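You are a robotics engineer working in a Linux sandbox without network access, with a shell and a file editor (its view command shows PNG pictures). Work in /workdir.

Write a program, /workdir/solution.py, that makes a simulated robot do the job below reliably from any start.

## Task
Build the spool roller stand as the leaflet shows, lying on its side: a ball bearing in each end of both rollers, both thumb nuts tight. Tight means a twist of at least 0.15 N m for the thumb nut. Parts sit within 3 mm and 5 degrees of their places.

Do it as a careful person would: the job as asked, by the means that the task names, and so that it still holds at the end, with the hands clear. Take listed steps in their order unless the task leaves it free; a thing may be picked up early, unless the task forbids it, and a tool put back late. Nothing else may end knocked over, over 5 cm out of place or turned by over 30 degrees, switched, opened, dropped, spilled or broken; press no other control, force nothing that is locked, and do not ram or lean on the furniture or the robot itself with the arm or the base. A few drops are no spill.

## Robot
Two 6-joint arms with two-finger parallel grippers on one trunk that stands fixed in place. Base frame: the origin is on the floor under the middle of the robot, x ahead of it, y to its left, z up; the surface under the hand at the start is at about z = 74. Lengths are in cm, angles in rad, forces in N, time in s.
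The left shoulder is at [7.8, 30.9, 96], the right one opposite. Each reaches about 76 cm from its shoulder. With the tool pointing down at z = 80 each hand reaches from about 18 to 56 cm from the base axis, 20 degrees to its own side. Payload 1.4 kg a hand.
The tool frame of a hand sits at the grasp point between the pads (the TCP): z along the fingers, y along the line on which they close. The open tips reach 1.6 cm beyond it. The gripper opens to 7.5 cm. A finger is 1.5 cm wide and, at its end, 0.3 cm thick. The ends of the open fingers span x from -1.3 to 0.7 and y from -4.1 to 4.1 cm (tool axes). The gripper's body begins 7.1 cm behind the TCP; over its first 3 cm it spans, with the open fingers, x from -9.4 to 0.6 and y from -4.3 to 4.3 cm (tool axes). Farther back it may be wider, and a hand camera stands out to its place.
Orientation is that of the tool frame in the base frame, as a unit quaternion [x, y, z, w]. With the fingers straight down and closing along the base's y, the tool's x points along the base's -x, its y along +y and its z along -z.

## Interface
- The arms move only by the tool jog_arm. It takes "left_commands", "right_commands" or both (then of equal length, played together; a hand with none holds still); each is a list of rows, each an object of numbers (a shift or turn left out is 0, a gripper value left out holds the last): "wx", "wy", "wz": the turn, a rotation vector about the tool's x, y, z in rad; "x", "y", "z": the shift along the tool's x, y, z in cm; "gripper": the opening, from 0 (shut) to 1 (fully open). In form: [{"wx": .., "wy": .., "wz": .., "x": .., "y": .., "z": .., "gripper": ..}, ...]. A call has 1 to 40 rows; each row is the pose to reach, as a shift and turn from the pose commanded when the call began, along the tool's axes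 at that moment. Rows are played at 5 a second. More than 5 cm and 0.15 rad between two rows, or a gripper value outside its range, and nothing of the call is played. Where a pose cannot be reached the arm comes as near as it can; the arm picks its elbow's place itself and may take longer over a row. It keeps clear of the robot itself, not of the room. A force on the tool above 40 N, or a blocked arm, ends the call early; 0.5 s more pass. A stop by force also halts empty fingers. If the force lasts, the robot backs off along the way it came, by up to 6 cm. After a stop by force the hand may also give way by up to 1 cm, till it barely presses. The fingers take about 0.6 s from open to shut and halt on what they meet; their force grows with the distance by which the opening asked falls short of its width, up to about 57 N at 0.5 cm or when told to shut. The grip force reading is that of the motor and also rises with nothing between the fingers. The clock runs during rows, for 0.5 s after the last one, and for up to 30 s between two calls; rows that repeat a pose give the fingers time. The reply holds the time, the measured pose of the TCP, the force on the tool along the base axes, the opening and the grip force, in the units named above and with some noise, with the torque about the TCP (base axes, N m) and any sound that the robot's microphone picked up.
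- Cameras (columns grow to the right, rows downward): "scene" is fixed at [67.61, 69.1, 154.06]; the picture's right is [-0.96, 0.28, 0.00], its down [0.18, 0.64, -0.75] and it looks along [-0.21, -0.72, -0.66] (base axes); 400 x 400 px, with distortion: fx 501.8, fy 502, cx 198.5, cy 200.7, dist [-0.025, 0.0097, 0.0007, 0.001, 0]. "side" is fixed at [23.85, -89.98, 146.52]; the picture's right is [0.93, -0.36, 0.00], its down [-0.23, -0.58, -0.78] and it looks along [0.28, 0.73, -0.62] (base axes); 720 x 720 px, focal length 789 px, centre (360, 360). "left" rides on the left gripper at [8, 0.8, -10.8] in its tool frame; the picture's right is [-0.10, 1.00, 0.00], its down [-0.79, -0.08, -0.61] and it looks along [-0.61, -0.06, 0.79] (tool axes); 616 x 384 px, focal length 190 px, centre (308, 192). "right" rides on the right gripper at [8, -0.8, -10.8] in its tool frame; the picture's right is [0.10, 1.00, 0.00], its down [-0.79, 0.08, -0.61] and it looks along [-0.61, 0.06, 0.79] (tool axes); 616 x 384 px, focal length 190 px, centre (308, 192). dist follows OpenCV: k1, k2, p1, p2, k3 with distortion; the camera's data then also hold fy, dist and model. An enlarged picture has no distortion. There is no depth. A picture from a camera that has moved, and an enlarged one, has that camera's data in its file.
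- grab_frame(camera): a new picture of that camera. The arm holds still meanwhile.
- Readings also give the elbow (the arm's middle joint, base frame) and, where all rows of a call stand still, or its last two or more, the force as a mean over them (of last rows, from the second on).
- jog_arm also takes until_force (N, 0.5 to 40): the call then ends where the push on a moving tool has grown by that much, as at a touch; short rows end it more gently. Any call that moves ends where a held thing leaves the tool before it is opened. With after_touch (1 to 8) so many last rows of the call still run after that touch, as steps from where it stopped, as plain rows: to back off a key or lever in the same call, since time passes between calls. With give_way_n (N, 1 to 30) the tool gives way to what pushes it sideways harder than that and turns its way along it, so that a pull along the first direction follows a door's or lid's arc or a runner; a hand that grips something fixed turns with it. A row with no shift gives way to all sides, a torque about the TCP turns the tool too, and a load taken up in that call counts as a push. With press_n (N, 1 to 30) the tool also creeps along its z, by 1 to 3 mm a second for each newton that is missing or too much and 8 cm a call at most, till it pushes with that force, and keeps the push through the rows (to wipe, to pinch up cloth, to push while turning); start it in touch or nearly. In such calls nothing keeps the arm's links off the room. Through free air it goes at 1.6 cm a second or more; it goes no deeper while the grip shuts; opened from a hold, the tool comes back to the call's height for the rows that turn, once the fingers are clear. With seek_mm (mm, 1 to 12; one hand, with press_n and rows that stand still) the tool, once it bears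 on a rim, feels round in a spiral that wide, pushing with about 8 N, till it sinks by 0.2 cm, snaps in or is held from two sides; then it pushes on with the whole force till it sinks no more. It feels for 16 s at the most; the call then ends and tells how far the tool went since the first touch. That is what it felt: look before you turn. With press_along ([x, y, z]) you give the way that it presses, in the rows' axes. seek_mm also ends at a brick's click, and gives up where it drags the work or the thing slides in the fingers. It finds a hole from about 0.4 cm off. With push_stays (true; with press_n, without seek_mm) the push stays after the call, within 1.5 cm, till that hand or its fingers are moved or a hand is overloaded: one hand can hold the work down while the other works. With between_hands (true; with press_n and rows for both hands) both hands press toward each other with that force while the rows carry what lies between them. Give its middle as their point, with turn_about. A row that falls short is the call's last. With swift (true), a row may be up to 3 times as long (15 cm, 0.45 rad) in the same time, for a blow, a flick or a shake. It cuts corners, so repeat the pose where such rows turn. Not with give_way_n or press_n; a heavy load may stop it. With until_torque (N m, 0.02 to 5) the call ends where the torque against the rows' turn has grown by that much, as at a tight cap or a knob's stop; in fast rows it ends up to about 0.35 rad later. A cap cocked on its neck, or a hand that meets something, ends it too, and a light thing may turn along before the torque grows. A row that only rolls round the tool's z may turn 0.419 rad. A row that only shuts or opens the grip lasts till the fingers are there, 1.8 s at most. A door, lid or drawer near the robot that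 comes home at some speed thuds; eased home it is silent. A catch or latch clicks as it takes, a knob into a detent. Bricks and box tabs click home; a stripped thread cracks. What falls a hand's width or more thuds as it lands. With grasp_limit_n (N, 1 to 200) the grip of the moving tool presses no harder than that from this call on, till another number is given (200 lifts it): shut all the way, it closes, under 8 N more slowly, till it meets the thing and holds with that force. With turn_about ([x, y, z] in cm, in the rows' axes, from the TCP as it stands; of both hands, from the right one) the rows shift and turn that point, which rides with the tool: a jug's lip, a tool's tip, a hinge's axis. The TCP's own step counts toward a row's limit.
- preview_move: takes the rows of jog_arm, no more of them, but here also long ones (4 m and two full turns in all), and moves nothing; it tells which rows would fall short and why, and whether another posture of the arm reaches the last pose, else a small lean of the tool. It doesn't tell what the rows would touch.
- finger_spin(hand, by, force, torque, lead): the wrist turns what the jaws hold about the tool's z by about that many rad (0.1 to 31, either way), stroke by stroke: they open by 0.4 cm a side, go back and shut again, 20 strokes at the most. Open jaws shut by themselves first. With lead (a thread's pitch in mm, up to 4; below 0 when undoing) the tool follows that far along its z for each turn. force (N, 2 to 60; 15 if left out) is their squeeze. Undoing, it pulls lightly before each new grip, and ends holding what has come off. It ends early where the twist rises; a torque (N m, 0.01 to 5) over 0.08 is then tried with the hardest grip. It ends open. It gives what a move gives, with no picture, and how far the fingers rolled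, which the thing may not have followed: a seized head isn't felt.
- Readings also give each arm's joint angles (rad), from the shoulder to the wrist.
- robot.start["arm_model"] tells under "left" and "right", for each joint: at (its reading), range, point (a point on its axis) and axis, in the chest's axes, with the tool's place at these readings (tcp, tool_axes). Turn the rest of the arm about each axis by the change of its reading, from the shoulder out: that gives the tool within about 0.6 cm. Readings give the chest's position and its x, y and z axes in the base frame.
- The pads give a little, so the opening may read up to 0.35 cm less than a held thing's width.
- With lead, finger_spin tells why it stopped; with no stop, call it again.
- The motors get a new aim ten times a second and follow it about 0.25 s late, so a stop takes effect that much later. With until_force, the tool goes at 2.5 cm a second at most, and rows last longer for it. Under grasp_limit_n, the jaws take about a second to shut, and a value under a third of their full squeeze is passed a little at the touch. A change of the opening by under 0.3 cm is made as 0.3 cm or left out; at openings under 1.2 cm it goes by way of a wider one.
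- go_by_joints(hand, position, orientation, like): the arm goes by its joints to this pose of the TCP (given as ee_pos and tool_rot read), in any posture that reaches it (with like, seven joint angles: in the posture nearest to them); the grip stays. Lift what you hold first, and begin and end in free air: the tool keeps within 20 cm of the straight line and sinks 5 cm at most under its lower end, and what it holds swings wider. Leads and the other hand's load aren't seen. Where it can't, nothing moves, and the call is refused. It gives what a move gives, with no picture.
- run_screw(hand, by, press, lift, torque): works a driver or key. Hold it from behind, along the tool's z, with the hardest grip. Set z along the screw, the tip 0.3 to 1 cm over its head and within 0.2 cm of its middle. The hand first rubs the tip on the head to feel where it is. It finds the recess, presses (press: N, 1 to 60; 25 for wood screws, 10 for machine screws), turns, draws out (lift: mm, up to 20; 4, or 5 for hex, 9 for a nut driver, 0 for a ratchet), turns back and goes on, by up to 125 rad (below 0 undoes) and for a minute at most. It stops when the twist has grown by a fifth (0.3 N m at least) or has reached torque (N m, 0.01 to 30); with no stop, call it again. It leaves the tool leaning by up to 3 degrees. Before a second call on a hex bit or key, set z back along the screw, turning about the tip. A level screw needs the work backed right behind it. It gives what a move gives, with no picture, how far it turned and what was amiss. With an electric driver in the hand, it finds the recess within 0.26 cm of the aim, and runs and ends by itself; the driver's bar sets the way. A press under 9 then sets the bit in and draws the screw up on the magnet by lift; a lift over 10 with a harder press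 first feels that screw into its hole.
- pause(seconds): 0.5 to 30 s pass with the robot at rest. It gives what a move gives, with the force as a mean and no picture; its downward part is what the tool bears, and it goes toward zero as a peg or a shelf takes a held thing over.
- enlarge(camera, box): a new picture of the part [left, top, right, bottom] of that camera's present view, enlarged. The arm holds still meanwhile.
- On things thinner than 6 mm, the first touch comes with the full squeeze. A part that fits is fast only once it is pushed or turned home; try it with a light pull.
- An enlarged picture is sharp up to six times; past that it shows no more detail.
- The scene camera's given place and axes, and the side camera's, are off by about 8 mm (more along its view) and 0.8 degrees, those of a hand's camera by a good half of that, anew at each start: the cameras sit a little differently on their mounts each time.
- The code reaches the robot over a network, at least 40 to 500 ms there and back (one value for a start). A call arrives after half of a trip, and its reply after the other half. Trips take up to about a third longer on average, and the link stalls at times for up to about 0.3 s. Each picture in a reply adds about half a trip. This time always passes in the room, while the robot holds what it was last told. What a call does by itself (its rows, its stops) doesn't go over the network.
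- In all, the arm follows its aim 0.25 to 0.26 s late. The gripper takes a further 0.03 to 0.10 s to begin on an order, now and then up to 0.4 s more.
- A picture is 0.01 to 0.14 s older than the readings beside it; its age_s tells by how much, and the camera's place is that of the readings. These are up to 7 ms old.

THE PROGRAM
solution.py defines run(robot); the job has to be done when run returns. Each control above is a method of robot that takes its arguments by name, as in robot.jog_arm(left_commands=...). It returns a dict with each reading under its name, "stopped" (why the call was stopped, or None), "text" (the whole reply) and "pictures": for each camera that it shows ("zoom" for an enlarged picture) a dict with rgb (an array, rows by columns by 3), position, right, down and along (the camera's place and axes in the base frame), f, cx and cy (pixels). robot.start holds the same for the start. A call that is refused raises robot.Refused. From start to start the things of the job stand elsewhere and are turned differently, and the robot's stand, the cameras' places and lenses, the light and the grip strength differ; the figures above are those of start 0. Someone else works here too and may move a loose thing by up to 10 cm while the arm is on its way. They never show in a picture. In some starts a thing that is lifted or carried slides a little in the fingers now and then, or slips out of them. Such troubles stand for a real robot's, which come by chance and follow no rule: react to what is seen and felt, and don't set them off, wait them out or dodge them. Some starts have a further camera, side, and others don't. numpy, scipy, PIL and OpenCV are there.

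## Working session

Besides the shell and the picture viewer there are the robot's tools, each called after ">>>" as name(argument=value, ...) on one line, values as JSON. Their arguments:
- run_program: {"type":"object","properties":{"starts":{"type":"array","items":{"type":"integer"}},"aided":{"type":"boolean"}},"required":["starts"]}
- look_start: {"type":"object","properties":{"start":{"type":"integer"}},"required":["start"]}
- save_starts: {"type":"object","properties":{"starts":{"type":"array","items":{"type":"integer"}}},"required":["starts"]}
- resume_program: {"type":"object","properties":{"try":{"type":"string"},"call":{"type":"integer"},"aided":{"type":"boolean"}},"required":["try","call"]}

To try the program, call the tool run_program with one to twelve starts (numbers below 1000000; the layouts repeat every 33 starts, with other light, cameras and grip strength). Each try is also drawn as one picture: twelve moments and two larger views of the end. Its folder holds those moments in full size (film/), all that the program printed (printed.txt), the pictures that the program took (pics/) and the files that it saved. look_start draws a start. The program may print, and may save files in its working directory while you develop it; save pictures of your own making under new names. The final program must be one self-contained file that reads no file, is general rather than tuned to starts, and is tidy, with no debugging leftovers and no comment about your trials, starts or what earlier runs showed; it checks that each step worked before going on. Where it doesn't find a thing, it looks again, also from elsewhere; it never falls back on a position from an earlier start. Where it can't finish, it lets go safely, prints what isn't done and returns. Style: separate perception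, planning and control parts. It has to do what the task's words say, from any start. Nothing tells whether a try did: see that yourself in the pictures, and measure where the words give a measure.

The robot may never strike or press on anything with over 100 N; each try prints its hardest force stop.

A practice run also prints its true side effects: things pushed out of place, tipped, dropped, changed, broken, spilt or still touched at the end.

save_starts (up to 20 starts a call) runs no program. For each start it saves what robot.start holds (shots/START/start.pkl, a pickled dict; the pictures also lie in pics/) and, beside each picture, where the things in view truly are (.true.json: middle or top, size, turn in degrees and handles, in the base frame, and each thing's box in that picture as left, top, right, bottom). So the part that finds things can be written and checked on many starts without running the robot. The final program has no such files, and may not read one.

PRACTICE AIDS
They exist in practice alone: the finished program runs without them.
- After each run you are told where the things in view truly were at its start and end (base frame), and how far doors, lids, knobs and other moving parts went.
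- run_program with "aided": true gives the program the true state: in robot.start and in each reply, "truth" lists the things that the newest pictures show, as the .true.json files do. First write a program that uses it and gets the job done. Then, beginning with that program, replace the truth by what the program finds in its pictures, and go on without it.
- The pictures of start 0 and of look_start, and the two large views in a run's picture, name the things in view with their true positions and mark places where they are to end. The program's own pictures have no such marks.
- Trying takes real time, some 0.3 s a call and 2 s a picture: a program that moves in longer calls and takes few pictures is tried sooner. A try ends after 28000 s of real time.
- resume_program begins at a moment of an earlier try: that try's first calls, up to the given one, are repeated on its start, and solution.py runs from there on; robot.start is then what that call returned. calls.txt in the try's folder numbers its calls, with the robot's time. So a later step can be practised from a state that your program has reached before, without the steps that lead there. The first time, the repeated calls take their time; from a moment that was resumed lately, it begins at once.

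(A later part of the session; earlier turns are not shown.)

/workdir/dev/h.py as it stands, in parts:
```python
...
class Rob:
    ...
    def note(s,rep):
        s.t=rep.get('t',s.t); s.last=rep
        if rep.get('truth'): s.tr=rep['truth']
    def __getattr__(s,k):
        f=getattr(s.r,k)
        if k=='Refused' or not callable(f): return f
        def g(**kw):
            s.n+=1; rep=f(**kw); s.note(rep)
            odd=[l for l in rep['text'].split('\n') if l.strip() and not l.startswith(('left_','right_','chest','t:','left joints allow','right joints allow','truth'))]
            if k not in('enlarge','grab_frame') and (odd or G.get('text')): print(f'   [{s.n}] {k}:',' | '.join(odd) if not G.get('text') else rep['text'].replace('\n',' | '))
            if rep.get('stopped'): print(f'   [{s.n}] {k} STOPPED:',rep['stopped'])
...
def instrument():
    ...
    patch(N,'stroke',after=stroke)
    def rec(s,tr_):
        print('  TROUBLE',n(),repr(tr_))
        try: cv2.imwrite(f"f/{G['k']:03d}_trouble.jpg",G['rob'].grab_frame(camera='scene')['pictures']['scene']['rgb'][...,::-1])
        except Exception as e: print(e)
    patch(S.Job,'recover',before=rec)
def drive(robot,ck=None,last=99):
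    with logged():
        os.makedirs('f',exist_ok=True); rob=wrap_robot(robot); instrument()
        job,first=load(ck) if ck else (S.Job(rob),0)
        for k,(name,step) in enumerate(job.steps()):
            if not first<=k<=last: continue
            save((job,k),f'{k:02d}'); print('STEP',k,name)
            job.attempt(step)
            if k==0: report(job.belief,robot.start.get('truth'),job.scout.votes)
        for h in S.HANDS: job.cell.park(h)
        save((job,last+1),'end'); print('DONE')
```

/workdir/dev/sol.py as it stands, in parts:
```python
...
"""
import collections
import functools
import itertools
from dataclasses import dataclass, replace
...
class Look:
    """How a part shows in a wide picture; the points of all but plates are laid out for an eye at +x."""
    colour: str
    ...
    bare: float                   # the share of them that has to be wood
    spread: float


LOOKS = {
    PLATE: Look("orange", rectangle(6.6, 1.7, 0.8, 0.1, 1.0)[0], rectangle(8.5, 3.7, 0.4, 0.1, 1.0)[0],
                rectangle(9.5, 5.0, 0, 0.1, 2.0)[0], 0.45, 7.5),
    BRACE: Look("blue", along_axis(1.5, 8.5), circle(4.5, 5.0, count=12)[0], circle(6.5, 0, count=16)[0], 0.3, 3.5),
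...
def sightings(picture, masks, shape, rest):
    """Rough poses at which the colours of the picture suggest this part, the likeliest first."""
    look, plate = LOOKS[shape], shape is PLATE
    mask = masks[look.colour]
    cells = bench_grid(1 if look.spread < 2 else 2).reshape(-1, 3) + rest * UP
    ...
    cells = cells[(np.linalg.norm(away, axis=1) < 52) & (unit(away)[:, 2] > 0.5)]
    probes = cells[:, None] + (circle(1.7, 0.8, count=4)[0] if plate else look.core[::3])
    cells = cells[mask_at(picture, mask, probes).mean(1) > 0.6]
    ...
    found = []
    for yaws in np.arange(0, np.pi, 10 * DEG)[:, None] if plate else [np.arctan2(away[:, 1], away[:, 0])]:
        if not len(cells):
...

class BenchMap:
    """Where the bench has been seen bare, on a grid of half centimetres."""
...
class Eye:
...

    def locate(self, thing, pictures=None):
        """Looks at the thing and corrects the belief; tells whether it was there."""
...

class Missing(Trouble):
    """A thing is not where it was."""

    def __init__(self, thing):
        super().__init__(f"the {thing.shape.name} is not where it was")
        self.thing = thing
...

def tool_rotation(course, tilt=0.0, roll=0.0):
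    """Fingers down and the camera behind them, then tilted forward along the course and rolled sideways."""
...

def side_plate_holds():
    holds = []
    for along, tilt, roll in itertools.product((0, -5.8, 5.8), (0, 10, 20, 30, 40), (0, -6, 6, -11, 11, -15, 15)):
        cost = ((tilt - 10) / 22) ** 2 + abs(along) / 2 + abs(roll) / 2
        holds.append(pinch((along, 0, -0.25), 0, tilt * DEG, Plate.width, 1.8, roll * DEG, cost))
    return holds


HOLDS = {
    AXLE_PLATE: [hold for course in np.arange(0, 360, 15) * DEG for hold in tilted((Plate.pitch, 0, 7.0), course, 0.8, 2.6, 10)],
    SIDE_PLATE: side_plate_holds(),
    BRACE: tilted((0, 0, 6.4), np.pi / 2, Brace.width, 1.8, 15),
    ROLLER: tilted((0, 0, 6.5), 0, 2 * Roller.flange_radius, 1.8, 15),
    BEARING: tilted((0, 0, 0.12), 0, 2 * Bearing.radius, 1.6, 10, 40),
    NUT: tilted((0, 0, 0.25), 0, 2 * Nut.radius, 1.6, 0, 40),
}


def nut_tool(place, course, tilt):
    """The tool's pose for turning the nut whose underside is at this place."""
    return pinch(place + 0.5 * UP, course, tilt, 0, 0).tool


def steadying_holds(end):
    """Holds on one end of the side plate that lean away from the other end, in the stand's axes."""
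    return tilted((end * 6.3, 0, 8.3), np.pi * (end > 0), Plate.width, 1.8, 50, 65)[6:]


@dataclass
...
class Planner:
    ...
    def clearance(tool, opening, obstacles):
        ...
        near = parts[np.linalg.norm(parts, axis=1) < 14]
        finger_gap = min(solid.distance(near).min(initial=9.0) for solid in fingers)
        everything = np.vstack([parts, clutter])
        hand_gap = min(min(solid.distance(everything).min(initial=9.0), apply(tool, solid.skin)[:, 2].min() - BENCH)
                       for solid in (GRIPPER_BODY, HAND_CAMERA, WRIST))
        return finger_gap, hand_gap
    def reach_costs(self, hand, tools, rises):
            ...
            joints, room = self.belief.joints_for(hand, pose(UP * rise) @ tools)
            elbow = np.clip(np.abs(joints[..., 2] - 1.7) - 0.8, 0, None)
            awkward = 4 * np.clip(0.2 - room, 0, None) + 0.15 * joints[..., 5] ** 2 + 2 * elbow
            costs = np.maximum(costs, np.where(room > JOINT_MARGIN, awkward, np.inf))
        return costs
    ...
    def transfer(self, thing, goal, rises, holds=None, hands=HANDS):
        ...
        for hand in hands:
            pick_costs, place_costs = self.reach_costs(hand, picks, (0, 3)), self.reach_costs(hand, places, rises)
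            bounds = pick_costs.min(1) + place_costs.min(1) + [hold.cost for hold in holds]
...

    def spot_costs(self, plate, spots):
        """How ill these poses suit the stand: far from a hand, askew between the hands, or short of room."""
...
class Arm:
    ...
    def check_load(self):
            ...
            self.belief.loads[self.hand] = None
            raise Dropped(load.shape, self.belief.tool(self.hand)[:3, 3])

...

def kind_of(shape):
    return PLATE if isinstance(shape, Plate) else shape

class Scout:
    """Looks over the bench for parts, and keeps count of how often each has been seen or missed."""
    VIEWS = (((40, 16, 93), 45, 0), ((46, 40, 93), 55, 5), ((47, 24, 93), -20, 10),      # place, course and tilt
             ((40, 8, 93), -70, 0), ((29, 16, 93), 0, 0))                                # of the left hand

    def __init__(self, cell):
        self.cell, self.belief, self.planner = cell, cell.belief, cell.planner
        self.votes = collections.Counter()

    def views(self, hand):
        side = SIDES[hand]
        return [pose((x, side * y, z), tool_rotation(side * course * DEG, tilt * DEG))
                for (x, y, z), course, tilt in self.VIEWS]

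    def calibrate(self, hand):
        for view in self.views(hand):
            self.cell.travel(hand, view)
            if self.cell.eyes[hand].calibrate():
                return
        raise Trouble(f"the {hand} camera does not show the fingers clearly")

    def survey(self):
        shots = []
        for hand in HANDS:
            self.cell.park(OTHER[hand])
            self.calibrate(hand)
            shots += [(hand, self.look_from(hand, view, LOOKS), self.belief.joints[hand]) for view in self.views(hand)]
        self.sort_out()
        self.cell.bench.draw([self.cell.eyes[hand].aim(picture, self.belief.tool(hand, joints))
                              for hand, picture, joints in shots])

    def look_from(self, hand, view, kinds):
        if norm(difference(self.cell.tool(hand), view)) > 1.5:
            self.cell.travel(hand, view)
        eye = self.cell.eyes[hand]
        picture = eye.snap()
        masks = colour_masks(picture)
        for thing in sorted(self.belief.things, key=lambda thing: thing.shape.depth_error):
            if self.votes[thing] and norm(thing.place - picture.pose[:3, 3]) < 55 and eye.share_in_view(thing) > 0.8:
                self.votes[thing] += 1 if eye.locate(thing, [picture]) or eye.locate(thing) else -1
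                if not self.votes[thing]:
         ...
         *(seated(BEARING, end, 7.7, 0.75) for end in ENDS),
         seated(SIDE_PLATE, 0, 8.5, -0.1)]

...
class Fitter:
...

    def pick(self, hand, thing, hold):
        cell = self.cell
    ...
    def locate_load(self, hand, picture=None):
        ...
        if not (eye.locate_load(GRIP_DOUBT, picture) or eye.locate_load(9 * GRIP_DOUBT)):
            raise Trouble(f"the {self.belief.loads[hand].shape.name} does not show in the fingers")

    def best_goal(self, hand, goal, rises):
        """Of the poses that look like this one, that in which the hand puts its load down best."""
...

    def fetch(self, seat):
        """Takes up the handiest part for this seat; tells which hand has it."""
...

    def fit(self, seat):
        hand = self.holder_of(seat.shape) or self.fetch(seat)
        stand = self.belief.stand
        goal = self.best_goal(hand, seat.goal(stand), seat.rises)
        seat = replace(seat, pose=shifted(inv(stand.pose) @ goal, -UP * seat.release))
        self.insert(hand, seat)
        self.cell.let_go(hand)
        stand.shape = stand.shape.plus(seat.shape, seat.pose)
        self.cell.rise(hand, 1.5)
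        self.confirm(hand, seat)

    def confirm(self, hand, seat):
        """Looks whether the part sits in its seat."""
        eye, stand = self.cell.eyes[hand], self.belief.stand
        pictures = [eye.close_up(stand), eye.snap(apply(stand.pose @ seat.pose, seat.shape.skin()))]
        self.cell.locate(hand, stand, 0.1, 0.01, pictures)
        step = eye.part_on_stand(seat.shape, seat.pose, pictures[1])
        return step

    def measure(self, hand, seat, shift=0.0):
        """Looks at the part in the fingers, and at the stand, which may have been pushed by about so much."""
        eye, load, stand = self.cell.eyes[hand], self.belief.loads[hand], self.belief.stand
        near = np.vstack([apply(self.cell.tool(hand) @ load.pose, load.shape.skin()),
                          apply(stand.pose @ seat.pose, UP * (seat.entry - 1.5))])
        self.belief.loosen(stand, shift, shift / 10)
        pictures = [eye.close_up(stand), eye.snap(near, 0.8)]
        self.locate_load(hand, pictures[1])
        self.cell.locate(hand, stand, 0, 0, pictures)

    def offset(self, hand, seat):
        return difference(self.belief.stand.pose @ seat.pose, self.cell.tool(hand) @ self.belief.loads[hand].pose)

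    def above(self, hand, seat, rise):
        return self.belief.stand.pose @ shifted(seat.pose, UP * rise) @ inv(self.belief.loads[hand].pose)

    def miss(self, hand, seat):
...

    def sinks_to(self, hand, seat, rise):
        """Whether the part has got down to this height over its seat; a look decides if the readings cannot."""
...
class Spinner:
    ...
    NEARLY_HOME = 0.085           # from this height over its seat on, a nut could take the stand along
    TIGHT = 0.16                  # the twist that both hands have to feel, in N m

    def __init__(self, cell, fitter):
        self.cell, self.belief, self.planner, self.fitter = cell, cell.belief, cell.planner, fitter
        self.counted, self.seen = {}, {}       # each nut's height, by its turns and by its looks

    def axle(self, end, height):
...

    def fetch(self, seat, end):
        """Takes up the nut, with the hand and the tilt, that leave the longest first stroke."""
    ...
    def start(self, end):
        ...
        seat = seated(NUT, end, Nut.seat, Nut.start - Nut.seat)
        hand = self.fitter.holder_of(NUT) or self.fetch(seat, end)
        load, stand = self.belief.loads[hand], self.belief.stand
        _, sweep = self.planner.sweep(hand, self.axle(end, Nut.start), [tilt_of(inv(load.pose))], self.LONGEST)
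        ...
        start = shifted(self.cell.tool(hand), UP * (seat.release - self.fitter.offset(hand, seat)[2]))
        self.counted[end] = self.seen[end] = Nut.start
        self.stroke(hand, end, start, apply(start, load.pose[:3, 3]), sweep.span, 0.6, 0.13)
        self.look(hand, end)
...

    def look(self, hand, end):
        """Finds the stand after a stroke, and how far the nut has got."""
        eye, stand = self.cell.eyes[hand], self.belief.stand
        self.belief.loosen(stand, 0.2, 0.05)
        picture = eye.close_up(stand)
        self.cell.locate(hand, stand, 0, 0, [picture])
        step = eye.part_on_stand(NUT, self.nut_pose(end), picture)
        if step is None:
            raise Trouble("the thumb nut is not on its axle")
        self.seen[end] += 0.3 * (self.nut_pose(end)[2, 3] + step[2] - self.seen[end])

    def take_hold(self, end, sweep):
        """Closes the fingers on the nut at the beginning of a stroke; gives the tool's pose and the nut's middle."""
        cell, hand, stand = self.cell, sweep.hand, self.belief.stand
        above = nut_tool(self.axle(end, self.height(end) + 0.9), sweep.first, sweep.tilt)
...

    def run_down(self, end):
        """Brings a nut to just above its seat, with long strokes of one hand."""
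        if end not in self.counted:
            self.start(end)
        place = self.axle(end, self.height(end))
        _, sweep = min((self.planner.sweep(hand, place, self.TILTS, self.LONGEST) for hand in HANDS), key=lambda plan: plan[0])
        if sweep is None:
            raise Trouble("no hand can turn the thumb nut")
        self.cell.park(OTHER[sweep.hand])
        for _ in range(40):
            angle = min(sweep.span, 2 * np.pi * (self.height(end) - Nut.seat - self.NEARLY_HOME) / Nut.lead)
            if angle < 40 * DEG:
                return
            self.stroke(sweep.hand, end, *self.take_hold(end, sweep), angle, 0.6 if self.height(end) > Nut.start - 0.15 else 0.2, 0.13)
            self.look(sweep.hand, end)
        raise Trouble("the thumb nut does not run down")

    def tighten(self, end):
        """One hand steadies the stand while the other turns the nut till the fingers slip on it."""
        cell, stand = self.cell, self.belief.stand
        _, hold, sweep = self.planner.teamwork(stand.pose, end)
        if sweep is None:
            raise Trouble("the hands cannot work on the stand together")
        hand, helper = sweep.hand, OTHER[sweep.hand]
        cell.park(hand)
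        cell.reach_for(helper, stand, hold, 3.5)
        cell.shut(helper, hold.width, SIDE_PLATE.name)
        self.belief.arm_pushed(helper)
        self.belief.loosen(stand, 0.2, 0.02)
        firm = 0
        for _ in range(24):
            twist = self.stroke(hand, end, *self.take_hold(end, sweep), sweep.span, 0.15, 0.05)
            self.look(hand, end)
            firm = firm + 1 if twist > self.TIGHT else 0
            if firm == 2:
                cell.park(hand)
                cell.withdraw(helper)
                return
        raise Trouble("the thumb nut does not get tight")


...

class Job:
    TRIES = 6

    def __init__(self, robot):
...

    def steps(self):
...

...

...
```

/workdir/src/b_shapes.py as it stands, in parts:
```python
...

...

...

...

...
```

View /workdir/view/a.png

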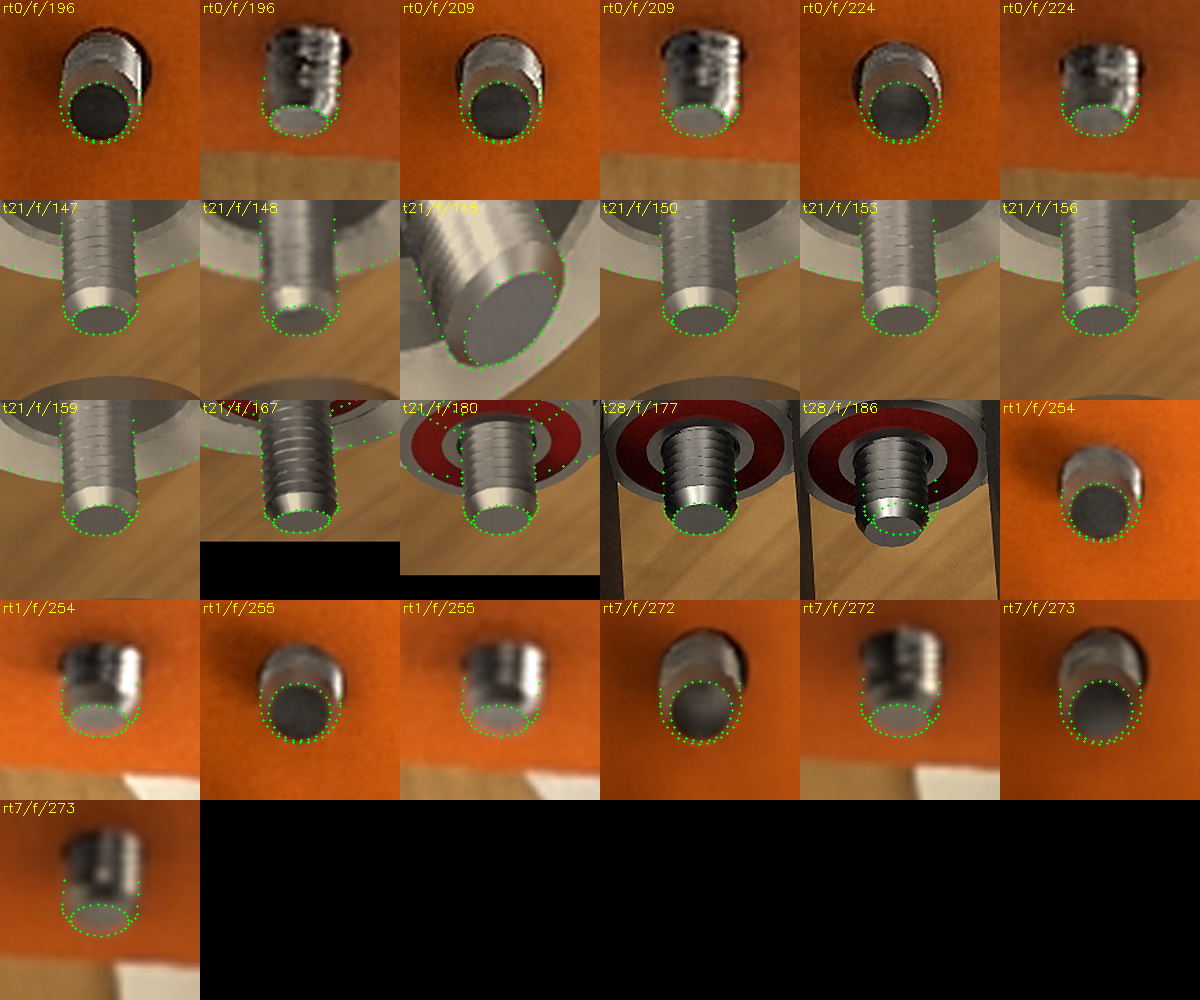

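```bash
cd /workdir; cat > /tmp/e2.py <<'E'
import sys; sys.path.insert(0,'/workdir/dev')
from ed import sub, between
sub('a_','import collections\n','import collections\nimport contextlib\n')
sub('b_s','''    def has(self, shape):
        return any(part is shape for part, _ in self.parts)
''','''    def has(self, shape, seat=None):
        if seat is None:
            return any(part is shape for part, _ in self.parts)
        return len(self.without(shape, seat).parts) < len(self.parts)
''')
# ---- eye
sub('e_','''class BenchMap:''','''def stand_sightings(picture, stand):
    """Rough poses of the stand: its side plate shows whole, but the other parts hide some of its axle plate."""
    masks = colour_masks(picture)
    if stand.has(SIDE_PLATE):
        return [shifted(where, -UP * SidePlate.seat) for where in sightings(picture, masks, PLATE, SidePlate.seat)]
    near = cv2.dilate(masks["orange"].astype(np.uint8), np.ones((35, 35), np.uint8)) > 0
    masks["orange"] |= near & (masks["pale"] | masks["blue"])
    return sightings(picture, masks, PLATE, 0.0)


class BenchMap:''')
sub('b_s','''    hole_radius = 0.436
''','''    hole_radius, seat = 0.436, 8.5
''')
# ---- plan
between('f_','class Missing(','def tool_rotation','''class Missing(Trouble):
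    """A part does not show where it should be."""


''')
between('f_','def side_plate_holds','def nut_tool','''def side_plate_holds():
    holds = tilted((0, 0, 0.12), 0, Plate.width, 1.8, 10)
    holds = [replace(hold, cost=hold.cost + 1) for hold in holds]
    for along, tilt, roll in itertools.product((0, -5.8, 5.8), (0, 10, 20, 30, 40), (0, -6, 6, -11, 11, -15, 15)):
        cost = ((tilt - 10) / 22) ** 2 + abs(along) / 2 + abs(roll) / 2
        holds.append(pinch((along, 0, -0.25), 0, tilt * DEG, Plate.width, 1.8, roll * DEG, cost))
    return holds


HOLDS = {
    SIDE_PLATE: side_plate_holds(),
    BRACE: tilted((0, 0, 6.4), np.pi / 2, Brace.width, 1.8, 15),
    ROLLER: tilted((0, 0, 6.5), 0, 2 * Roller.flange_radius, 1.8, 15),
    BEARING: tilted((0, 0, 0.12), 0, 2 * Bearing.radius, 1.6, 10, 40),
    NUT: tilted((0, 0, 0.25), 0, 2 * Nut.radius, 1.6, 0, 40),
}


def stand_holds(stand):
    """The stand is held by an axle, or by the side plate once a nut keeps that on."""
    if stand.has(NUT):
        return tilted((0, 0, SidePlate.seat - 0.25), 0, Plate.width, 1.8, 10, 30)
    height = 9.45 if stand.has(SIDE_PLATE) else 8.7 if stand.has(BRACE) else 7.0
    return [hold for course in np.arange(0, 360, 15) * DEG
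            for hold in tilted((Plate.pitch, 0, height), course, 2 * AxlePlate.radius, 2.6, 10)]


''')
sub('f_','''        finger_gap = min(solid.distance(near).min(initial=9.0) for solid in fingers)
''','''        finger_gap = min(solid.distance(near).min(initial=9.0) for solid in fingers)
        if min(apply(tool, solid.skin)[:, 2].min() for solid in fingers) < BENCH:
            finger_gap = 0.0
''')
sub('f_','''            elbow = np.clip(np.abs(joints[..., 2] - 1.7) - 0.8, 0, None)
            awkward = 4 * np.clip(0.2 - room, 0, None) + 0.15 * joints[..., 5] ** 2 + 2 * elbow
''','''            elbow = 8 * np.clip(0.9 - joints[..., 2], 0, None) + 2 * np.clip(joints[..., 2] - 2.5, 0, None)
            awkward = 4 * np.clip(0.2 - room, 0, None) + 0.15 * joints[..., 5] ** 2 + elbow
''')
sub('f_','self.reach_costs(hand, picks, (0, 3))','self.reach_costs(hand, picks, (0, 3.5))')
between('f_','    def spot_costs(','    @staticmethod\n    def gap_between','''    def rooms(self, shape, spots, without=None):
        """How much bare bench a part would have around it in each of these poses."""
        bare = self.bench.bare & (self.bench.inland > 1.5)
        if without:
            bare |= self.bench.beneath(without.shape, without.pose, 1.0)
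        for thing in self.belief.things:
            if thing is not without:
                bare &= ~self.bench.beneath(thing.shape, thing.pose, 1.5 if thing.shape.height > 5 else 0.5)
        outline = np.einsum("sij,nj->sni", spots[:, :3, :3], shape.skin()[::4]) + spots[:, None, :3, 3]
        return self.bench.distances(bare)[self.bench.index(outline)].min(1)

    def spot_costs(self, spots):
        """How ill these poses suit the stand: far from a hand, askew between the hands, or short of room."""
        room = self.rooms(PLATE, spots, self.belief.stand)
        axles = spots[:, None, :2, 3] + spots[:, None, :2, 0] * [[-Plate.pitch], [Plate.pitch]]
        far = np.max([np.linalg.norm(axles - chain.shoulder[:2], axis=-1).max(1) for chain in self.belief.chains.values()], 0)
        askew = np.arcsin(np.clip(np.abs(spots[:, 0, 0]), 0, 1))
        costs = (np.clip(far - 47, 0, None) / 8) ** 2 + (askew / (28 * DEG)) ** 3 + (np.clip(5 - room, 0, None) / 3) ** 2
        return np.where(room > 0.9, costs, np.inf)

    def work_spots(self):
        """Better poses for the stand than its present one, the best first."""
        stand = self.belief.stand
        grid = itertools.product(np.arange(33, 56), np.arange(-18, 19), np.arange(60, 121, 7.5) * DEG)
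        spots = np.array([pose((x, y, BENCH), rot_z(turn)) for x, y, turn in grid])
        costs = self.spot_costs(spots)
        present = self.spot_costs(stand.pose[None])[0] if stand else np.inf
        return self.spread_out(spots, np.where(costs + 0.8 < present, costs, np.inf))

    def free_spots(self, shape, near):
        """Poses in which a part has room on the bench, the nearest first."""
        grid = itertools.product(np.arange(28, 56), np.arange(-46, 47), np.arange(4) * np.pi / 4)
        spots = np.array([pose((x, y, BENCH), rot_z(turn)) for x, y, turn in grid])
        room = self.rooms(shape, spots)
        costs = np.linalg.norm(spots[:, :2, 3] - near[:2], axis=1) + 6 * np.clip(6 - room, 0, None)
        return self.spread_out(spots, np.where(room > 1.5, costs, np.inf))

    @staticmethod
    def spread_out(spots, costs, count=8):
        chosen = []
        for index in np.argsort(costs):
            if np.isinf(costs[index]) or len(chosen) == count:
                break
            if all(norm(spots[index, :3, 3] - other[:3, 3]) > 2.5 for other in chosen):
                chosen.append(spots[index])
        return chosen

    def nearer_hand(self, point):
        return min(HANDS, key=lambda hand: norm(point[:2] - self.belief.chains[hand].shoulder[:2]))

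    def vantage(self, hand, point, swerve=0.0):
        """A pose from which the hand's camera sees this point clear of the fingers."""
        course = self.belief.chains[hand].bearing(point) + swerve
        for tilt in np.arange(0, 36, 5) * DEG:
            rotation = tool_rotation(course, tilt)
            camera = rotation @ Belief.CAMERA_AT
            ahead = (BENCH + 18 + camera[2] - point[2]) * np.tan(tilt + 20 * DEG)
            place = np.r_[point[:2] - camera[:2] - ahead * radial(course)[:2], BENCH + 18]
            tool = pose(np.maximum(place, [26, -np.inf, 0]), rotation)
            if self.belief.joints_for(hand, tool)[1] > JOINT_MARGIN:
                break
        return tool

''')
# ---- arm
sub('g_','''            raise Dropped(load.shape, self.belief.tool(self.hand)[:3, 3])''','''            self.belief.lose(load.shape, self.belief.tool(self.hand) @ load.pose)
            raise Trouble(f"the {load.shape.name} has left the fingers")''')
# ---- cell
between('h_','    def locate(self',None,'''    def look_from(self, hand, view):
        """A wide picture from this pose of the tool."""
        self.park(OTHER[hand])
        view = self.planner.lifted(hand, view)
        if norm(difference(self.tool(hand), view)) > 1.5:
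            self.travel(hand, view)
        return self.eyes[hand].snap()

    def finds(self, hand, thing, pictures=None):
        """Looks at a thing, and once more if it does not show at first."""
        if self.eyes[hand].locate(thing, pictures):
            return True
        self.belief.arm_pushed(hand)
        self.belief.loosen(thing, 0.5, 0.08)
        return self.eyes[hand].locate(thing)

    def locate(self, hand, thing, shift, turn, pictures=None):
        """Looks at a thing that may have moved by about so much; a loose part that has gone is forgotten."""
        self.belief.loosen(thing, shift, turn)
        if not self.finds(hand, thing, pictures):
            self.forget(thing)
            raise Missing(f"the {thing.shape.name} is not where it was")

    def forget(self, thing):
        if thing is not self.belief.stand:
            self.belief.remove(thing)
            self.belief.lose(thing.shape, thing.pose)

    def review(self, hand, picture, near):
        """Forgets the loose parts around a place that are no longer there; tells whether all still are."""
        around = [thing for thing in self.belief.things if thing is not self.belief.stand
                  and norm(thing.place[:2] - near[:2]) < 20 and self.eyes[hand].share_in_view(thing) > 0.8]
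        gone = [thing for thing in around if not self.finds(hand, thing, [picture])]
        for thing in gone:
            self.forget(thing)
        return not gone

    def come_down(self, hand, target, opening=None):
        """Travels to a pose over the bench, after a look whether anything around there has been moved."""
        self.travel(hand, self.planner.lifted(hand, target), opening)
        if not self.review(hand, self.eyes[hand].snap(), target[:3, 3]):
            raise Missing("a part is not where it was")
        self.travel(hand, target)

    def reach_for(self, hand, thing, hold, rise):
        """Brings the open fingers down around a thing, looking at it on the way."""
        self.come_down(hand, shifted(thing.pose @ hold.tool, UP * rise), hold.opening)
        self.locate(hand, thing, 0.2, 0.02)
        self.nudge(hand, shifted(thing.pose @ hold.tool, UP * (rise - 0.9)))
        self.rise(hand, (thing.pose @ hold.tool)[2, 3] - self.tool(hand)[2, 3])
        self.locate(hand, thing, 0.05, 0.01)
''')
# ---- scout
between('i_','NEEDED =','def kind_of','')
between('i_','class Scout:',None,'''class Scout:
    """Looks over the bench for parts."""
    VIEWS = (((40, 16, 93), 45, 0), ((46, 40, 93), 55, 5), ((47, 24, 93), -20, 10),      # place, course and tilt
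             ((40, 8, 93), -70, 0), ((29, 16, 93), 0, 0))                                # of the left hand

    def __init__(self, cell):
        self.cell, self.belief, self.planner = cell, cell.belief, cell.planner
        self.votes = collections.Counter()         # how much oftener each thing has been seen than missed
        self.surveyed = False

    def views(self, hand):
        side = SIDES[hand]
        return [pose((x, side * y, z), tool_rotation(side * course * DEG, tilt * DEG))
                for (x, y, z), course, tilt in self.VIEWS]

    def calibrate(self, hand):
        self.cell.park(OTHER[hand])
        for view in self.views(hand):
            self.cell.travel(hand, view)
            if self.cell.eyes[hand].calibrate():
                return
        raise Trouble(f"the {hand} camera does not show the fingers clearly")

    def survey(self):
        """Finds the parts and the bare bench; seeing the parts from many sides also tells the arms' errors."""
        shots = []
        for hand, eye in self.cell.eyes.items():
            self.calibrate(hand)
            for view in self.views(hand):
                picture = self.cell.look_from(hand, view)
                shots.append((eye, picture, self.belief.joints[hand]))
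                self.recount(eye, picture)
                for kind in (PLATE, BRACE, ROLLER, NUT, BEARING):
                    self.votes.update(self.discover(eye, picture, kind, kind.rests[0], 0.6 if kind is PLATE else 0.02))
        self.sort_out()
        self.cell.bench.draw([eye.aim(picture, self.belief.tool(eye.hand, joints)) for eye, picture, joints in shots])
        self.surveyed = True

    def recount(self, eye, picture):
        for thing in sorted(self.belief.things, key=lambda thing: thing.shape.depth_error):
            if norm(thing.place - picture.pose[:3, 3]) < 55 and eye.share_in_view(thing) > 0.8:
                self.votes[thing] += 1 if eye.locate(thing, [picture]) or eye.locate(thing) else -1
                if not self.votes[thing]:
                    self.belief.remove(thing)

    def taken(self, kind, where, but=None):
        """Whether a known part of this kind is at this place."""
        return any(kind_of(shape) is kind and norm(other[:2, 3] - where[:2, 3]) < min(2 * LOOKS[kind].spread, 5.0)
                   for thing in self.belief.things if thing is not but for shape, other in thing.shape.pieces(thing.pose))

    def discover(self, eye, picture, kind, rest, rise):
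        """Takes those sightings into the belief, one by one, that a close-up bears out."""
        for where in sightings(eye.aim(picture), colour_masks(picture), kind, rest):
            if self.taken(kind, where):
                continue
            thing = self.belief.add(kind, where, 1.0, 0.15 if LOOKS[kind].long else 2.0, rise)
            if eye.share_in_view(thing) > 0.8 and eye.examine(thing, [picture]).good(0.55, 10):
                fit = eye.examine(thing, [eye.snap(apply(where, kind.skin()), 2.0)])
                if fit.good(0.7) and not self.taken(kind, fit.pose, thing) and self.belief.correct(eye.hand, thing, fit):
                    yield thing
                    continue
            self.belief.remove(thing)

    def sort_out(self):
        """Tells the plates apart by their height, and keeps the parts that have been seen most often."""
        for plate in self.belief.all(PLATE):
            plate.shape = AXLE_PLATE if plate.place[2] < BENCH + PLATE.rests[0] else SIDE_PLATE
        for shape, count in NEEDED.items():
            for thing in sorted(self.belief.all(shape), key=lambda thing: -self.votes[thing])[count:]:
                self.belief.remove(thing)
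        for plate in self.belief.all(AXLE_PLATE) + self.belief.all(SIDE_PLATE):
            self.settle(plate)

    def settle(self, thing):
        """Puts a thing whose height was open on what it usually rests on, if it is about that high."""
        rest = min(thing.shape.rests, key=lambda rest: abs(BENCH + rest - thing.place[2]))
        if len(thing.shape.rests) == 1 or thing.place[2] < BENCH or abs(BENCH + rest - thing.place[2]) < 0.45:
            self.belief.rest_at(thing, rest)
        if thing.shape is AXLE_PLATE:
            thing.shape = Stand()

    def around(self, point):
        """Wide pictures of a place from three sides, each with the eye that took it."""
        hand = self.planner.nearer_hand(point)
        for swerve in (0, 50, -50):
            yield self.cell.eyes[hand], self.cell.look_from(hand, self.planner.vantage(hand, point, swerve * DEG))

    def tour(self, point):
        """Wide pictures of a place, and then of all the bench."""
        yield from self.around(point)
        first = self.planner.nearer_hand(point)
        for hand in (first, OTHER[first]):
            for view in self.views(hand):
                yield self.cell.eyes[hand], self.cell.look_from(hand, view)

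    def restock(self):
        for shape in NEEDED:
            if self.belief.lacking(shape) > 0:
                self.search(shape)

    def search(self, shape):
        near = np.r_[self.belief.last_seen[shape][:2], BENCH]
        for eye, picture in self.tour(near):
            self.cell.review(eye.hand, picture, near)
            for thing in self.discover(eye, picture, kind_of(shape), np.mean(shape.rests), 0.6):
                if thing.shape is PLATE:
                    low = thing.place[2] < BENCH + PLATE.rests[0]
                    thing.shape = AXLE_PLATE if low and not self.belief.stand else SIDE_PLATE
                self.settle(thing)
                if self.belief.lacking(shape) <= 0:
                    return
        raise Trouble(f"a {shape.name} is nowhere to be seen")

    def find_stand(self):
        """Makes sure where the stand is, and looks for it if it has gone."""
        stand = self.belief.stand
        for eye, picture in self.tour(stand.place + 6 * UP):
            before = stand.pose
            self.belief.loosen(stand, 0.3, 0.03)
            if eye.share_in_view(stand) > 0.25 and eye.locate(stand):
                return
            for where in stand_sightings(eye.aim(picture), stand.shape):
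                if not self.taken(PLATE, where, stand) and self.is_stand(eye, where, heading(before)):
                    return
            self.belief.put(stand, before, 1.0, 0.1)
        raise Trouble("the stand is nowhere to be seen")

    def is_stand(self, eye, where, last_heading):
        """Tries the stand both ways round at a sighting; in doubt it has been turned the shorter way."""
        stand = self.belief.stand
        picture = eye.snap(apply(where, stand.shape.skin()), 2.5)
        trials = []
        for guess in equivalents(stand.shape, where):
            self.belief.put(stand, guess, 1.0, 0.15)
            fit = eye.examine(stand, [picture])
            if fit.good(0.7):
                trials.append((fit.matched.mean() + 0.01 * np.cos(heading(guess) - last_heading), fit.pose))
        if trials:
            self.belief.put(stand, max(trials, key=lambda trial: trial[0])[1], 0.4, 0.03, 0.3)
            self.belief.rest_at(stand, 0.0)
        return bool(trials) and eye.locate(stand, [picture])
''')
sub('e_','''    spread: float

''','''    spread: float
    long: bool = False            # whether the points are laid out in the part's own axes

''')
sub('e_','; the points of all but plates are laid out for an eye at +x','; the points of all but long parts are laid out for an eye at +x')
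sub('e_','0.45, 7.5),','0.45, 7.5, True),')
sub('e_','''    look, plate = LOOKS[shape], shape is PLATE
''','''    look = LOOKS[shape]
''')
sub('e_','(circle(1.7, 0.8, count=4)[0] if plate else look.core[::3])','(circle(0.9, look.core[0, 2], count=4)[0] if look.long else look.core[::3])')
sub('e_','[:, None] if plate else','[:, None] if look.long else')
# ---- fitter
sub('j_',"seated(SIDE_PLATE, 0, 8.5, -0.1)]","seated(SIDE_PLATE, 0, SidePlate.seat, -0.1)]")
between('j_','    def __init__(self, cell):','    def pick(','''    def __init__(self, cell, scout):
        self.cell, self.belief, self.planner, self.scout = cell, cell.belief, cell.planner, scout
        self.settled = None           # the pose in which the stand was set out

''')
sub('j_','raise Trouble(f"the {self.belief.loads[hand].shape.name} does not show','raise Missing(f"the {self.belief.loads[hand].shape.name} does not show')
between('j_','    def best_goal(','    def fetch(','''    def best_goal(self, hand, goals, rises):
        """The first of these poses, or one that looks like it, in which the hand can put its load down."""
        load, obstacles = self.belief.loads[hand], self.planner.obstacles()
        for goal in goals:
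            cost, best = self.planner.best_pose(hand, load.shape, goal, inv(load.pose), load.width + 1.0, rises, obstacles)
            if np.isfinite(cost):
                return best
        raise Trouble(f"the {load.shape.name} cannot be put down as it is held")

    def set_down(self, hand, spots):
        """Stands the load on the bench, in the first of these poses that the hand reaches."""
        cell, load = self.cell, self.belief.loads[hand]
        goal = self.best_goal(hand, spots, (0.5, 2))
        cell.park(OTHER[hand])
        cell.come_down(hand, shifted(goal, 2 * UP) @ inv(load.pose))
        with contextlib.suppress(Missing):
            self.locate_load(hand)
        cell.nudge(hand, shifted(goal, UP) @ inv(load.pose))
        cell.rise(hand, BENCH - 0.25 - (cell.tool(hand) @ load.pose)[2, 3], 0.2)
        where = upright(cell.tool(hand) @ load.pose)
        cell.let_go(hand)
        thing = self.belief.add(load.shape, shifted(where, UP * (BENCH - where[2, 3])), 0.3, 0.05)
        cell.withdraw(hand)
        cell.locate(hand, thing, 0, 0)

    def put_aside(self, hand):
        self.set_down(hand, self.planner.free_spots(self.belief.loads[hand].shape, self.cell.tool(hand)[:3, 3]))

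    def settle_stand(self):
        """Brings the stand to where both hands can work on it, unless it is there."""
        stand, hand = self.belief.stand, self.belief.holder_of(Stand)
        if hand:
            self.set_down(hand, self.planner.work_spots())
        elif self.settled is None or norm(difference(self.settled, stand.pose) * [1, 1, 0, 0, 0, 10]) > 3:
            spots, free = self.planner.work_spots(), [hand for hand in HANDS if not self.belief.loads[hand]]
            for spot in spots:
                _, hand, hold = self.planner.transfer(stand, spot, (0, 2), stand_holds(stand.shape), free)
                if hand:
                    self.pick(hand, stand, hold)
                    self.set_down(hand, [spot] + spots)
                    break
        self.settled = self.belief.stand.pose

''')
between('j_','    def fit(self','    def measure(','''    def fit(self, seat):
        stand = self.belief.stand
        if stand.shape.has(seat.shape, seat.pose):
            return
        hand = self.belief.holder_of(type(seat.shape)) or self.fetch(seat)
        goal = self.best_goal(hand, [seat.goal(stand)], seat.rises)
        seat = replace(seat, pose=shifted(inv(stand.pose) @ goal, -UP * seat.release))
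        self.insert(hand, seat)
        self.belief.lose(seat.shape, goal)
        self.cell.let_go(hand)
        self.cell.rise(hand, 1.5)
        if self.height_in_seat(hand, seat.shape, seat.pose) is None:
            raise Missing(f"the {seat.shape.name} does not show in its seat")

    def height_in_seat(self, hand, shape, seat):
        """How far above this pose on the stand the part shows, if it does; the belief follows the answer."""
        eye, stand = self.cell.eyes[hand], self.belief.stand
        stand.shape = stand.shape.plus(shape, seat)
        self.belief.loosen(stand, 0.15, 0.02)
        pictures = [eye.close_up(stand), eye.snap(apply(stand.pose @ seat, shape.skin()))]
        step = eye.part_on_stand(shape, seat, pictures[1]) if self.cell.finds(hand, stand, pictures) else None
        if step is not None and abs(step[2]) < 0.3:
            return step[2]
        stand.shape = stand.shape.without(shape, seat)
        return None

    def inspect(self, seat):
        """Looks from several sides whether a part that was lost near its seat is in it."""
        place = (self.belief.stand.pose @ seat.pose)[:3, 3]
        if self.belief.lacking(seat.shape) > 0 and norm(self.belief.last_seen[seat.shape][:2] - place[:2]) < 6:
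            for eye, _ in self.scout.around(place + UP * seat.shape.height / 2):
                if self.height_in_seat(eye.hand, seat.shape, seat.pose) is not None:
                    return

''')
between('j_','    def sinks_to(',None,'''    def level_reached(self, hand, seat):
        """How high over its seat the part is; a push bends the arm in ways that only a look shows."""
        self.belief.arm_pushed(hand)
        with contextlib.suppress(Missing):
            self.measure(hand, seat, 0.1)
        return self.offset(hand, seat)[2]

    def insert(self, hand, seat):
        self.approach(hand, seat)
        for _ in range(3):
            self.line_up(hand, seat)
            start, level = self.cell.tool(hand), self.offset(hand, seat)[2]
            inside = max(seat.entry - 0.75, seat.release)
            self.lower(hand, seat, start, level, inside, 0.14)
            level = inside
            if self.offset(hand, seat)[2] < inside + 0.12 or self.level_reached(hand, seat) < inside + 0.4:
                if inside - seat.release > 2:
                    self.lower(hand, seat, start, level, seat.release + 1.2, 0.5)
                    level = seat.release + 1.2
                if level > seat.release:
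                    self.lower(hand, seat, start, level, seat.release, 0.14)
                    level = seat.release
                if self.level_reached(hand, seat) < seat.release + seat.slack:
                    return
            self.lower(hand, seat, start, level, seat.entry + 1.3, 0.4)
            self.measure(hand, seat, 0.2)
        raise Trouble(f"the {seat.shape.name} does not go in")
''')
E
python3 /tmp/e2.py
```

```text
(no output)
```

```bash
cd /workdir; cat > /tmp/e3.py <<'E'
import sys; sys.path.insert(0,'/workdir/dev')
from ed import sub, between
sub('j_','''        self.settled = None           # the pose in which the stand was set out
''','''        self.settled = None           # the pose in which the stand was set out
        self.seat = SEATS[0]          # the seat that is being filled
''')
sub('j_','''    def fit(self, seat):
        stand = self.belief.stand
''','''    def fit(self, seat):
        stand, self.seat = self.belief.stand, seat
''')
sub('j_','''    def inspect(self, seat):
        """Looks from several sides whether a part that was lost near its seat is in it."""
''','''    def inspect(self):
        """Looks from several sides whether a part that was lost near its seat is in it."""
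        seat = self.seat
''')
sub('k_','''        self.counted, self.seen = {}, {}       # each nut's height, by its turns and by its looks
''','''        self.counted = dict.fromkeys(ENDS, Nut.start)      # each nut's height by its turns
        self.seen = dict.fromkeys(ENDS, Nut.start)         # and by its looks
''')
sub('k_','''    def fetch(self, seat, end):''','''    def threaded(self, end):
        return self.height(end) < Nut.start - 0.15

    def fetch(self, seat, end):''')
sub('k_','''        hand = self.fitter.holder_of(NUT) or self.fetch(seat, end)
''','''        self.fitter.seat = replace(seat, pose=shifted(seat.pose, UP * seat.release))
        self.counted[end] = self.seen[end] = Nut.start
        hand = self.belief.holder_of(Nut) or self.fetch(seat, end)
''')
sub('k_','''        self.counted[end] = self.seen[end] = Nut.start
        self.stroke(hand, end, start, apply(start, load.pose[:3, 3]), sweep.span, 0.6, 0.13)''','''        self.stroke(hand, end, start, apply(start, load.pose[:3, 3]), sweep.span, self.PRESS, 0.13)''')
sub('k_','''    TIGHT = 0.16 ''','''    PRESS = 0.6                   # aiming so far below the nut makes its thread take and keeps the stand from spinning
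    TIGHT = 0.16 ''')
between('k_','    def look(','    def take_hold','''    def look(self, hand, end):
        """Finds the stand after a stroke, and how far the nut has got."""
        eye, stand, seat = self.cell.eyes[hand], self.belief.stand, self.nut_pose(end)
        self.belief.loosen(stand, 0.2, 0.05)
        picture = eye.close_up(stand)
        step = eye.part_on_stand(NUT, seat, picture) if self.cell.finds(hand, stand, [picture]) else None
        if step is not None and abs(step[2]) < 0.4:
            self.seen[end] += 0.3 * (seat[2, 3] + step[2] - self.seen[end])
        elif not self.threaded(end):
            stand.shape = stand.shape.without(NUT, seat)
            self.belief.lose(NUT, stand.pose @ seat)
            raise Missing("the thumb nut does not show on its axle")

''')
between('k_','    def run_down(',None,'''    def run_down(self, end):
        """Brings a nut to just above its seat with long strokes of one hand, as long as the stand stays put."""
        stand = self.belief.stand
        if not stand.shape.has(NUT, self.nut_pose(end)):
            self.start(end)
        place, first = self.axle(end, self.height(end)), heading(stand.pose)
        _, sweep = min((self.planner.sweep(hand, place, self.TILTS, self.LONGEST) for hand in HANDS), key=lambda plan: plan[0])
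        if sweep is None:
            raise Trouble("no hand can turn the thumb nut")
        self.cell.park(OTHER[sweep.hand])
        for _ in range(30):
            angle = min(sweep.span, 2 * np.pi * (self.height(end) - Nut.seat - self.NEARLY_HOME) / Nut.lead)
            if angle < 40 * DEG or self.threaded(end) and abs(wrap(heading(stand.pose) - first)) > 12 * DEG:
                return
            self.stroke(sweep.hand, end, *self.take_hold(end, sweep), angle, self.PRESS, 0.13)
            self.look(sweep.hand, end)
        raise Trouble("the thumb nut does not run down")

    def tighten(self, end):
        """One hand steadies the stand while the other turns the nut till the fingers slip on it."""
        cell, stand = self.cell, self.belief.stand
        _, hold, sweep = self.planner.teamwork(stand.pose, end)
        if sweep is None:
            raise Trouble("the hands cannot work on the stand together")
        hand, helper = sweep.hand, OTHER[sweep.hand]
        cell.park(hand)
        cell.reach_for(helper, stand, hold, 3.5)
        cell.shut(helper, hold.width, SIDE_PLATE.name)
        self.belief.arm_pushed(helper)
        self.belief.loosen(stand, 0.2, 0.02)
        firm = 0
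        for _ in range(int(2 * np.pi * (self.height(end) - Nut.seat + 0.2) / Nut.lead / sweep.span)):
            twist = self.stroke(hand, end, *self.take_hold(end, sweep), sweep.span, 0.15, 0.05)
            self.look(hand, end)
            firm = firm + 1 if twist > self.TIGHT and self.height(end) < Nut.seat + self.NEARLY_HOME else 0
            if firm == 2:
                cell.park(hand)
                cell.withdraw(helper)
                return
        raise Trouble("the thumb nut does not get tight")
''')
between('l_','class Job:',None,'''class Job:
    TRIES = 7

    def __init__(self, robot):
        self.cell = Cell(robot)
        self.belief = self.cell.belief
        self.scout = Scout(self.cell)
        self.fitter = Fitter(self.cell, self.scout)
        self.spinner = Spinner(self.cell, self.fitter)
        self.mishaps = (Trouble, robot.Refused, np.linalg.LinAlgError)

    def steps(self):
        yield "finding the parts", self.scout.survey
        yield "setting out the axle plate", self.set_out
        for seat in SEATS:
            yield f"fitting a {seat.shape.name}", functools.partial(self.fitter.fit, seat)
        for end in ENDS:
            yield "running down a thumb nut", functools.partial(self.spinner.run_down, end)
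        for end in ENDS:
            yield "tightening a thumb nut", functools.partial(self.spinner.tighten, end)

    def set_out(self):
        self.scout.restock()
        self.fitter.settle_stand()

    def attempt(self, step):
        """Does a step; after a mishap it takes stock and tries again."""
        for count in range(self.TRIES):
            try:
                if count:
                    self.recover(regrasp=count % 3 == 0)
                return step()
            except self.mishaps:
                if count == self.TRIES - 1:
                    raise

    def recover(self, regrasp):
        for hand in HANDS:
            self.cell.withdraw(hand)
        if not self.scout.surveyed:
            return
        if self.belief.stand:
            self.fitter.inspect()
            self.scout.find_stand()
        self.set_out()
        for hand, load in self.belief.loads.items():
            if regrasp and load and load.shape is not BRACE:
                self.fitter.put_aside(hand)

    def clear_hands(self):
        """Puts down whatever the hands still hold, and takes them away from the work."""
        for move, hand in itertools.product((self.cell.withdraw, self.fitter.put_aside, self.cell.park), HANDS):
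            with contextlib.suppress(*self.mishaps):
                move(hand)

    def build(self):
        steps = list(self.steps())
        for index, (_, step) in enumerate(steps):
            try:
                self.attempt(step)
            except self.mishaps as mishap:
                print(f"Stopped because {mishap}. Not done: {', '.join(name for name, _ in steps[index:])}.")
                break
        self.clear_hands()


def run(robot):
    Job(robot).build()
''')
sub('j_','''    def put_aside(self, hand):
        self.set_down(hand, self.planner.free_spots(self.belief.loads[hand].shape, self.cell.tool(hand)[:3, 3]))
''','''    def put_aside(self, hand):
        load = self.belief.loads[hand]
        if load:
            self.set_down(hand, self.planner.free_spots(load.shape, self.cell.tool(hand)[:3, 3]))
''')
sub('l_','''            if regrasp and load and load.shape is not BRACE:''','''            if regrasp and load and load.shape is not BRACE:''')
# harness
sub('/workdir/dev/h.py','''    def rec(s,tr_):
        print('  TROUBLE',n(),repr(tr_))
''','''    def rec(s,regrasp):
        print('  RECOVER',n(),regrasp)
''')
sub('/workdir/dev/h.py','''    patch(S.Job,'recover',before=rec)
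''','''    patch(S.Job,'recover',before=rec)
    def tinit(s,*a): Exception.__init__(s,*a); print('  TROUBLE',n(),type(s).__name__,*a,'<',' '.join(f.name for f in traceback.extract_stack()[-2:-9:-1] if f.name!='g'))
    S.Trouble.__init__=tinit
    patch(S.Scout,'search',before=lambda s,shape:(print('  search',n(),shape.name,s.belief.last_seen[shape]),near_truth(shape.name.split()[-1])))
    patch(S.Scout,'settle',after=lambda s,r,t:s.surveyed and print('  found',t.shape.name,t.place))
    patch(C,'forget',before=lambda s,t:print('  forget',n(),t.shape.name,t.place))
    patch(S.Scout,'find_stand',after=lambda s,r:print('  stand at',n(),s.belief.stand.place,'%.0f'%(S.heading(s.belief.stand.pose)/S.DEG)))
def near_truth(name):
    rob=G['rob']
    print('   truth:',[(t['centre'],t['tilt']) for t in getattr(rob,'tr',[]) if name in t['name']])
''')
sub('/workdir/dev/h.py','''        for h in S.HANDS: job.cell.park(h)
''','''        job.clear_hands()
''')
sub('/workdir/dev/h.py','''if l.strip() and not l.startswith((''','''if l.strip() and not l.startswith(('stops so far','stopped in',''')
sub('/workdir/dev/h.py','''        if rep.get('truth'): s.tr=rep['truth']
''','''        if rep.get('truth'):
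            s.tr=rep['truth']
            for t in s.tr:
                old=s.truth.setdefault(t['name'],[]); c=np.array(t['centre'])
                if t['foot_top_z'][0]<75.7 and not any(S.norm(c-o)<1.2 for o in old):
                    old.append(c)
                    if s.n: print(f"   NEW [{s.n}] {t['name']} {t['centre']} y{t['yaw']:.0f} t{t['tilt']}")
''')
E
python3 /tmp/e3.py; python3 dev/build.py; python3 -m pyflakes dev/sol.py 2>/dev/null | head; cat > dev/t_a.py <<'E'
import h as H, sol as S, numpy as np, time
# false positives of part_on_stand on empty seats, and true positives on upper bearings
for f,shape,h in [('21/f/147',S.BEARING,7.7),('21/f/150',S.BEARING,7.7),('21/f/167',S.BEARING,7.7),('21/f/180',S.BEARING,7.7),('21/f/147',S.SIDE_PLATE,8.5),('21/f/147',S.NUT,10.05),('0/f/196',S.NUT,10.05)]:
    st,pics,guess,doubt,bl,F0=H.loadfit(f'/workdir/runs/026_start{f}.pkl'); F=H._find(st,pics,guess,doubt,bl)
    for end in (-1,1) if shape is not S.SIDE_PLATE else (0,):
        seat=S.pose((end*5.2,0,h)); b=list(bl)+st.without(shape,seat).solids_at(F.pose,-0.05)
        fit=S.fit_shape(shape,pics[:1],F.pose@seat,S.doubt_of(shape.play,shape.play,.15,.02,.02,.02 if shape.symmetry else 1e-4),.4,b)
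        print(f,shape.name,end,st.has(shape,seat),fit.matched.sum(),len(fit.matched),S.difference(F.pose@seat,fit.pose)[:3]*10)
E
python3 dev/t_a.py
```

```text
21/f/147 bearing -1 False 0 69 [0. 0. 0.]
21/f/147 bearing 1 False 2 34 [ 0.    0.08 -1.1 ]
21/f/150 bearing -1 False 0 70 [0. 0. 0.]
21/f/150 bearing 1 False 6 36 [-0.01  0.06 -0.72]
21/f/167 bearing -1 True 68 69 [ 0.05 -0.27  0.67]
21/f/167 bearing 1 False 5 60 [ 0.11  0.04 -1.63]
21/f/180 bearing -1 True 14 69 [ 0.03  0.06 -1.78]
21/f/180 bearing 1 False 11 43 [ 0.06  0.14 -2.52]
21/f/147 side plate 0 False 33 173 [ 0.07 -0.37  1.51]
21/f/147 thumb nut -1 False 5 31 [-0.06  0.04  0.23]
21/f/147 thumb nut 1 False 4 70 [ 0.23  0.22 -1.84]
0/f/196 thumb nut -1 False 6 86 [ 1.39 -0.25  4.39]
0/f/196 thumb nut 1 False 3 39 [0.18 0.04 1.04]
```

```bash
cd /workdir; cat > dev/t_reach.py <<'E'
import h as H, sol as S, numpy as np, pickle, lay, sys
N={'axle plate':S.AXLE_PLATE,'side plate':S.SIDE_PLATE,'cross brace':S.BRACE,'flanged roller':S.ROLLER,'ball bearing':S.BEARING,'thumb nut':S.NUT}
for st in range(33):
    b=S.Belief(pickle.load(open(f'/workdir/shots/{st}/start.pkl','rb'))); P=S.Planner(b,S.BenchMap())
    for t in lay.truth(st):
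        if t['name'] in N: b.add(N[t['name']],S.pose((*t['centre'][:2],t['foot_top_z'][0]),S.rot_z(t['yaw']*S.DEG)),.1,.1)
    stand=b.stand; spot=S.pose((41,0,74),S.rot_z(np.pi/2)); out=[]
    c,h,hold=P.transfer(stand,spot,(0,2),S.stand_holds(S.Stand())); out.append(f'ax {c:.1f}')
    b.remove(stand)
    for seat in (S.SEATS[0],S.SEATS[2],S.SEATS[3],S.SEATS[-1],S.seated(S.NUT,1,9.3,.75)):
        cs=[P.transfer(t,spot@S.shifted(seat.pose,S.UP*seat.release),seat.rises)[0] for t in b.all(seat.shape)]
        out.append(f'{seat.shape.name[:4]} {max(cs,default=-1):.1f}')
    if max(float(o.split()[-1]) for o in out)>3: print(st,*out)
E
time python3 dev/t_reach.py
```

```text
3 ax 0.2 bear 0.1 cros 0.1 roll 0.1 side 0.2 thum 3.4
4 ax 0.0 bear 0.1 cros inf roll 0.1 side 0.5 thum 0.5
21 ax 0.2 bear 0.4 cros 0.1 roll 0.1 side inf thum 0.9
22 ax 1.7 bear 0.1 cros 0.1 roll 1.3 side 3.6 thum 0.5
28 ax 0.1 bear 0.1 cros 0.1 roll 0.1 side 10.2 thum 3.6
31 ax 0.3 bear 0.1 cros 0.1 roll 0.2 side 12.5 thum 0.5
real	1m15.536s
user	1m15.228s
sys	0m0.171s
```

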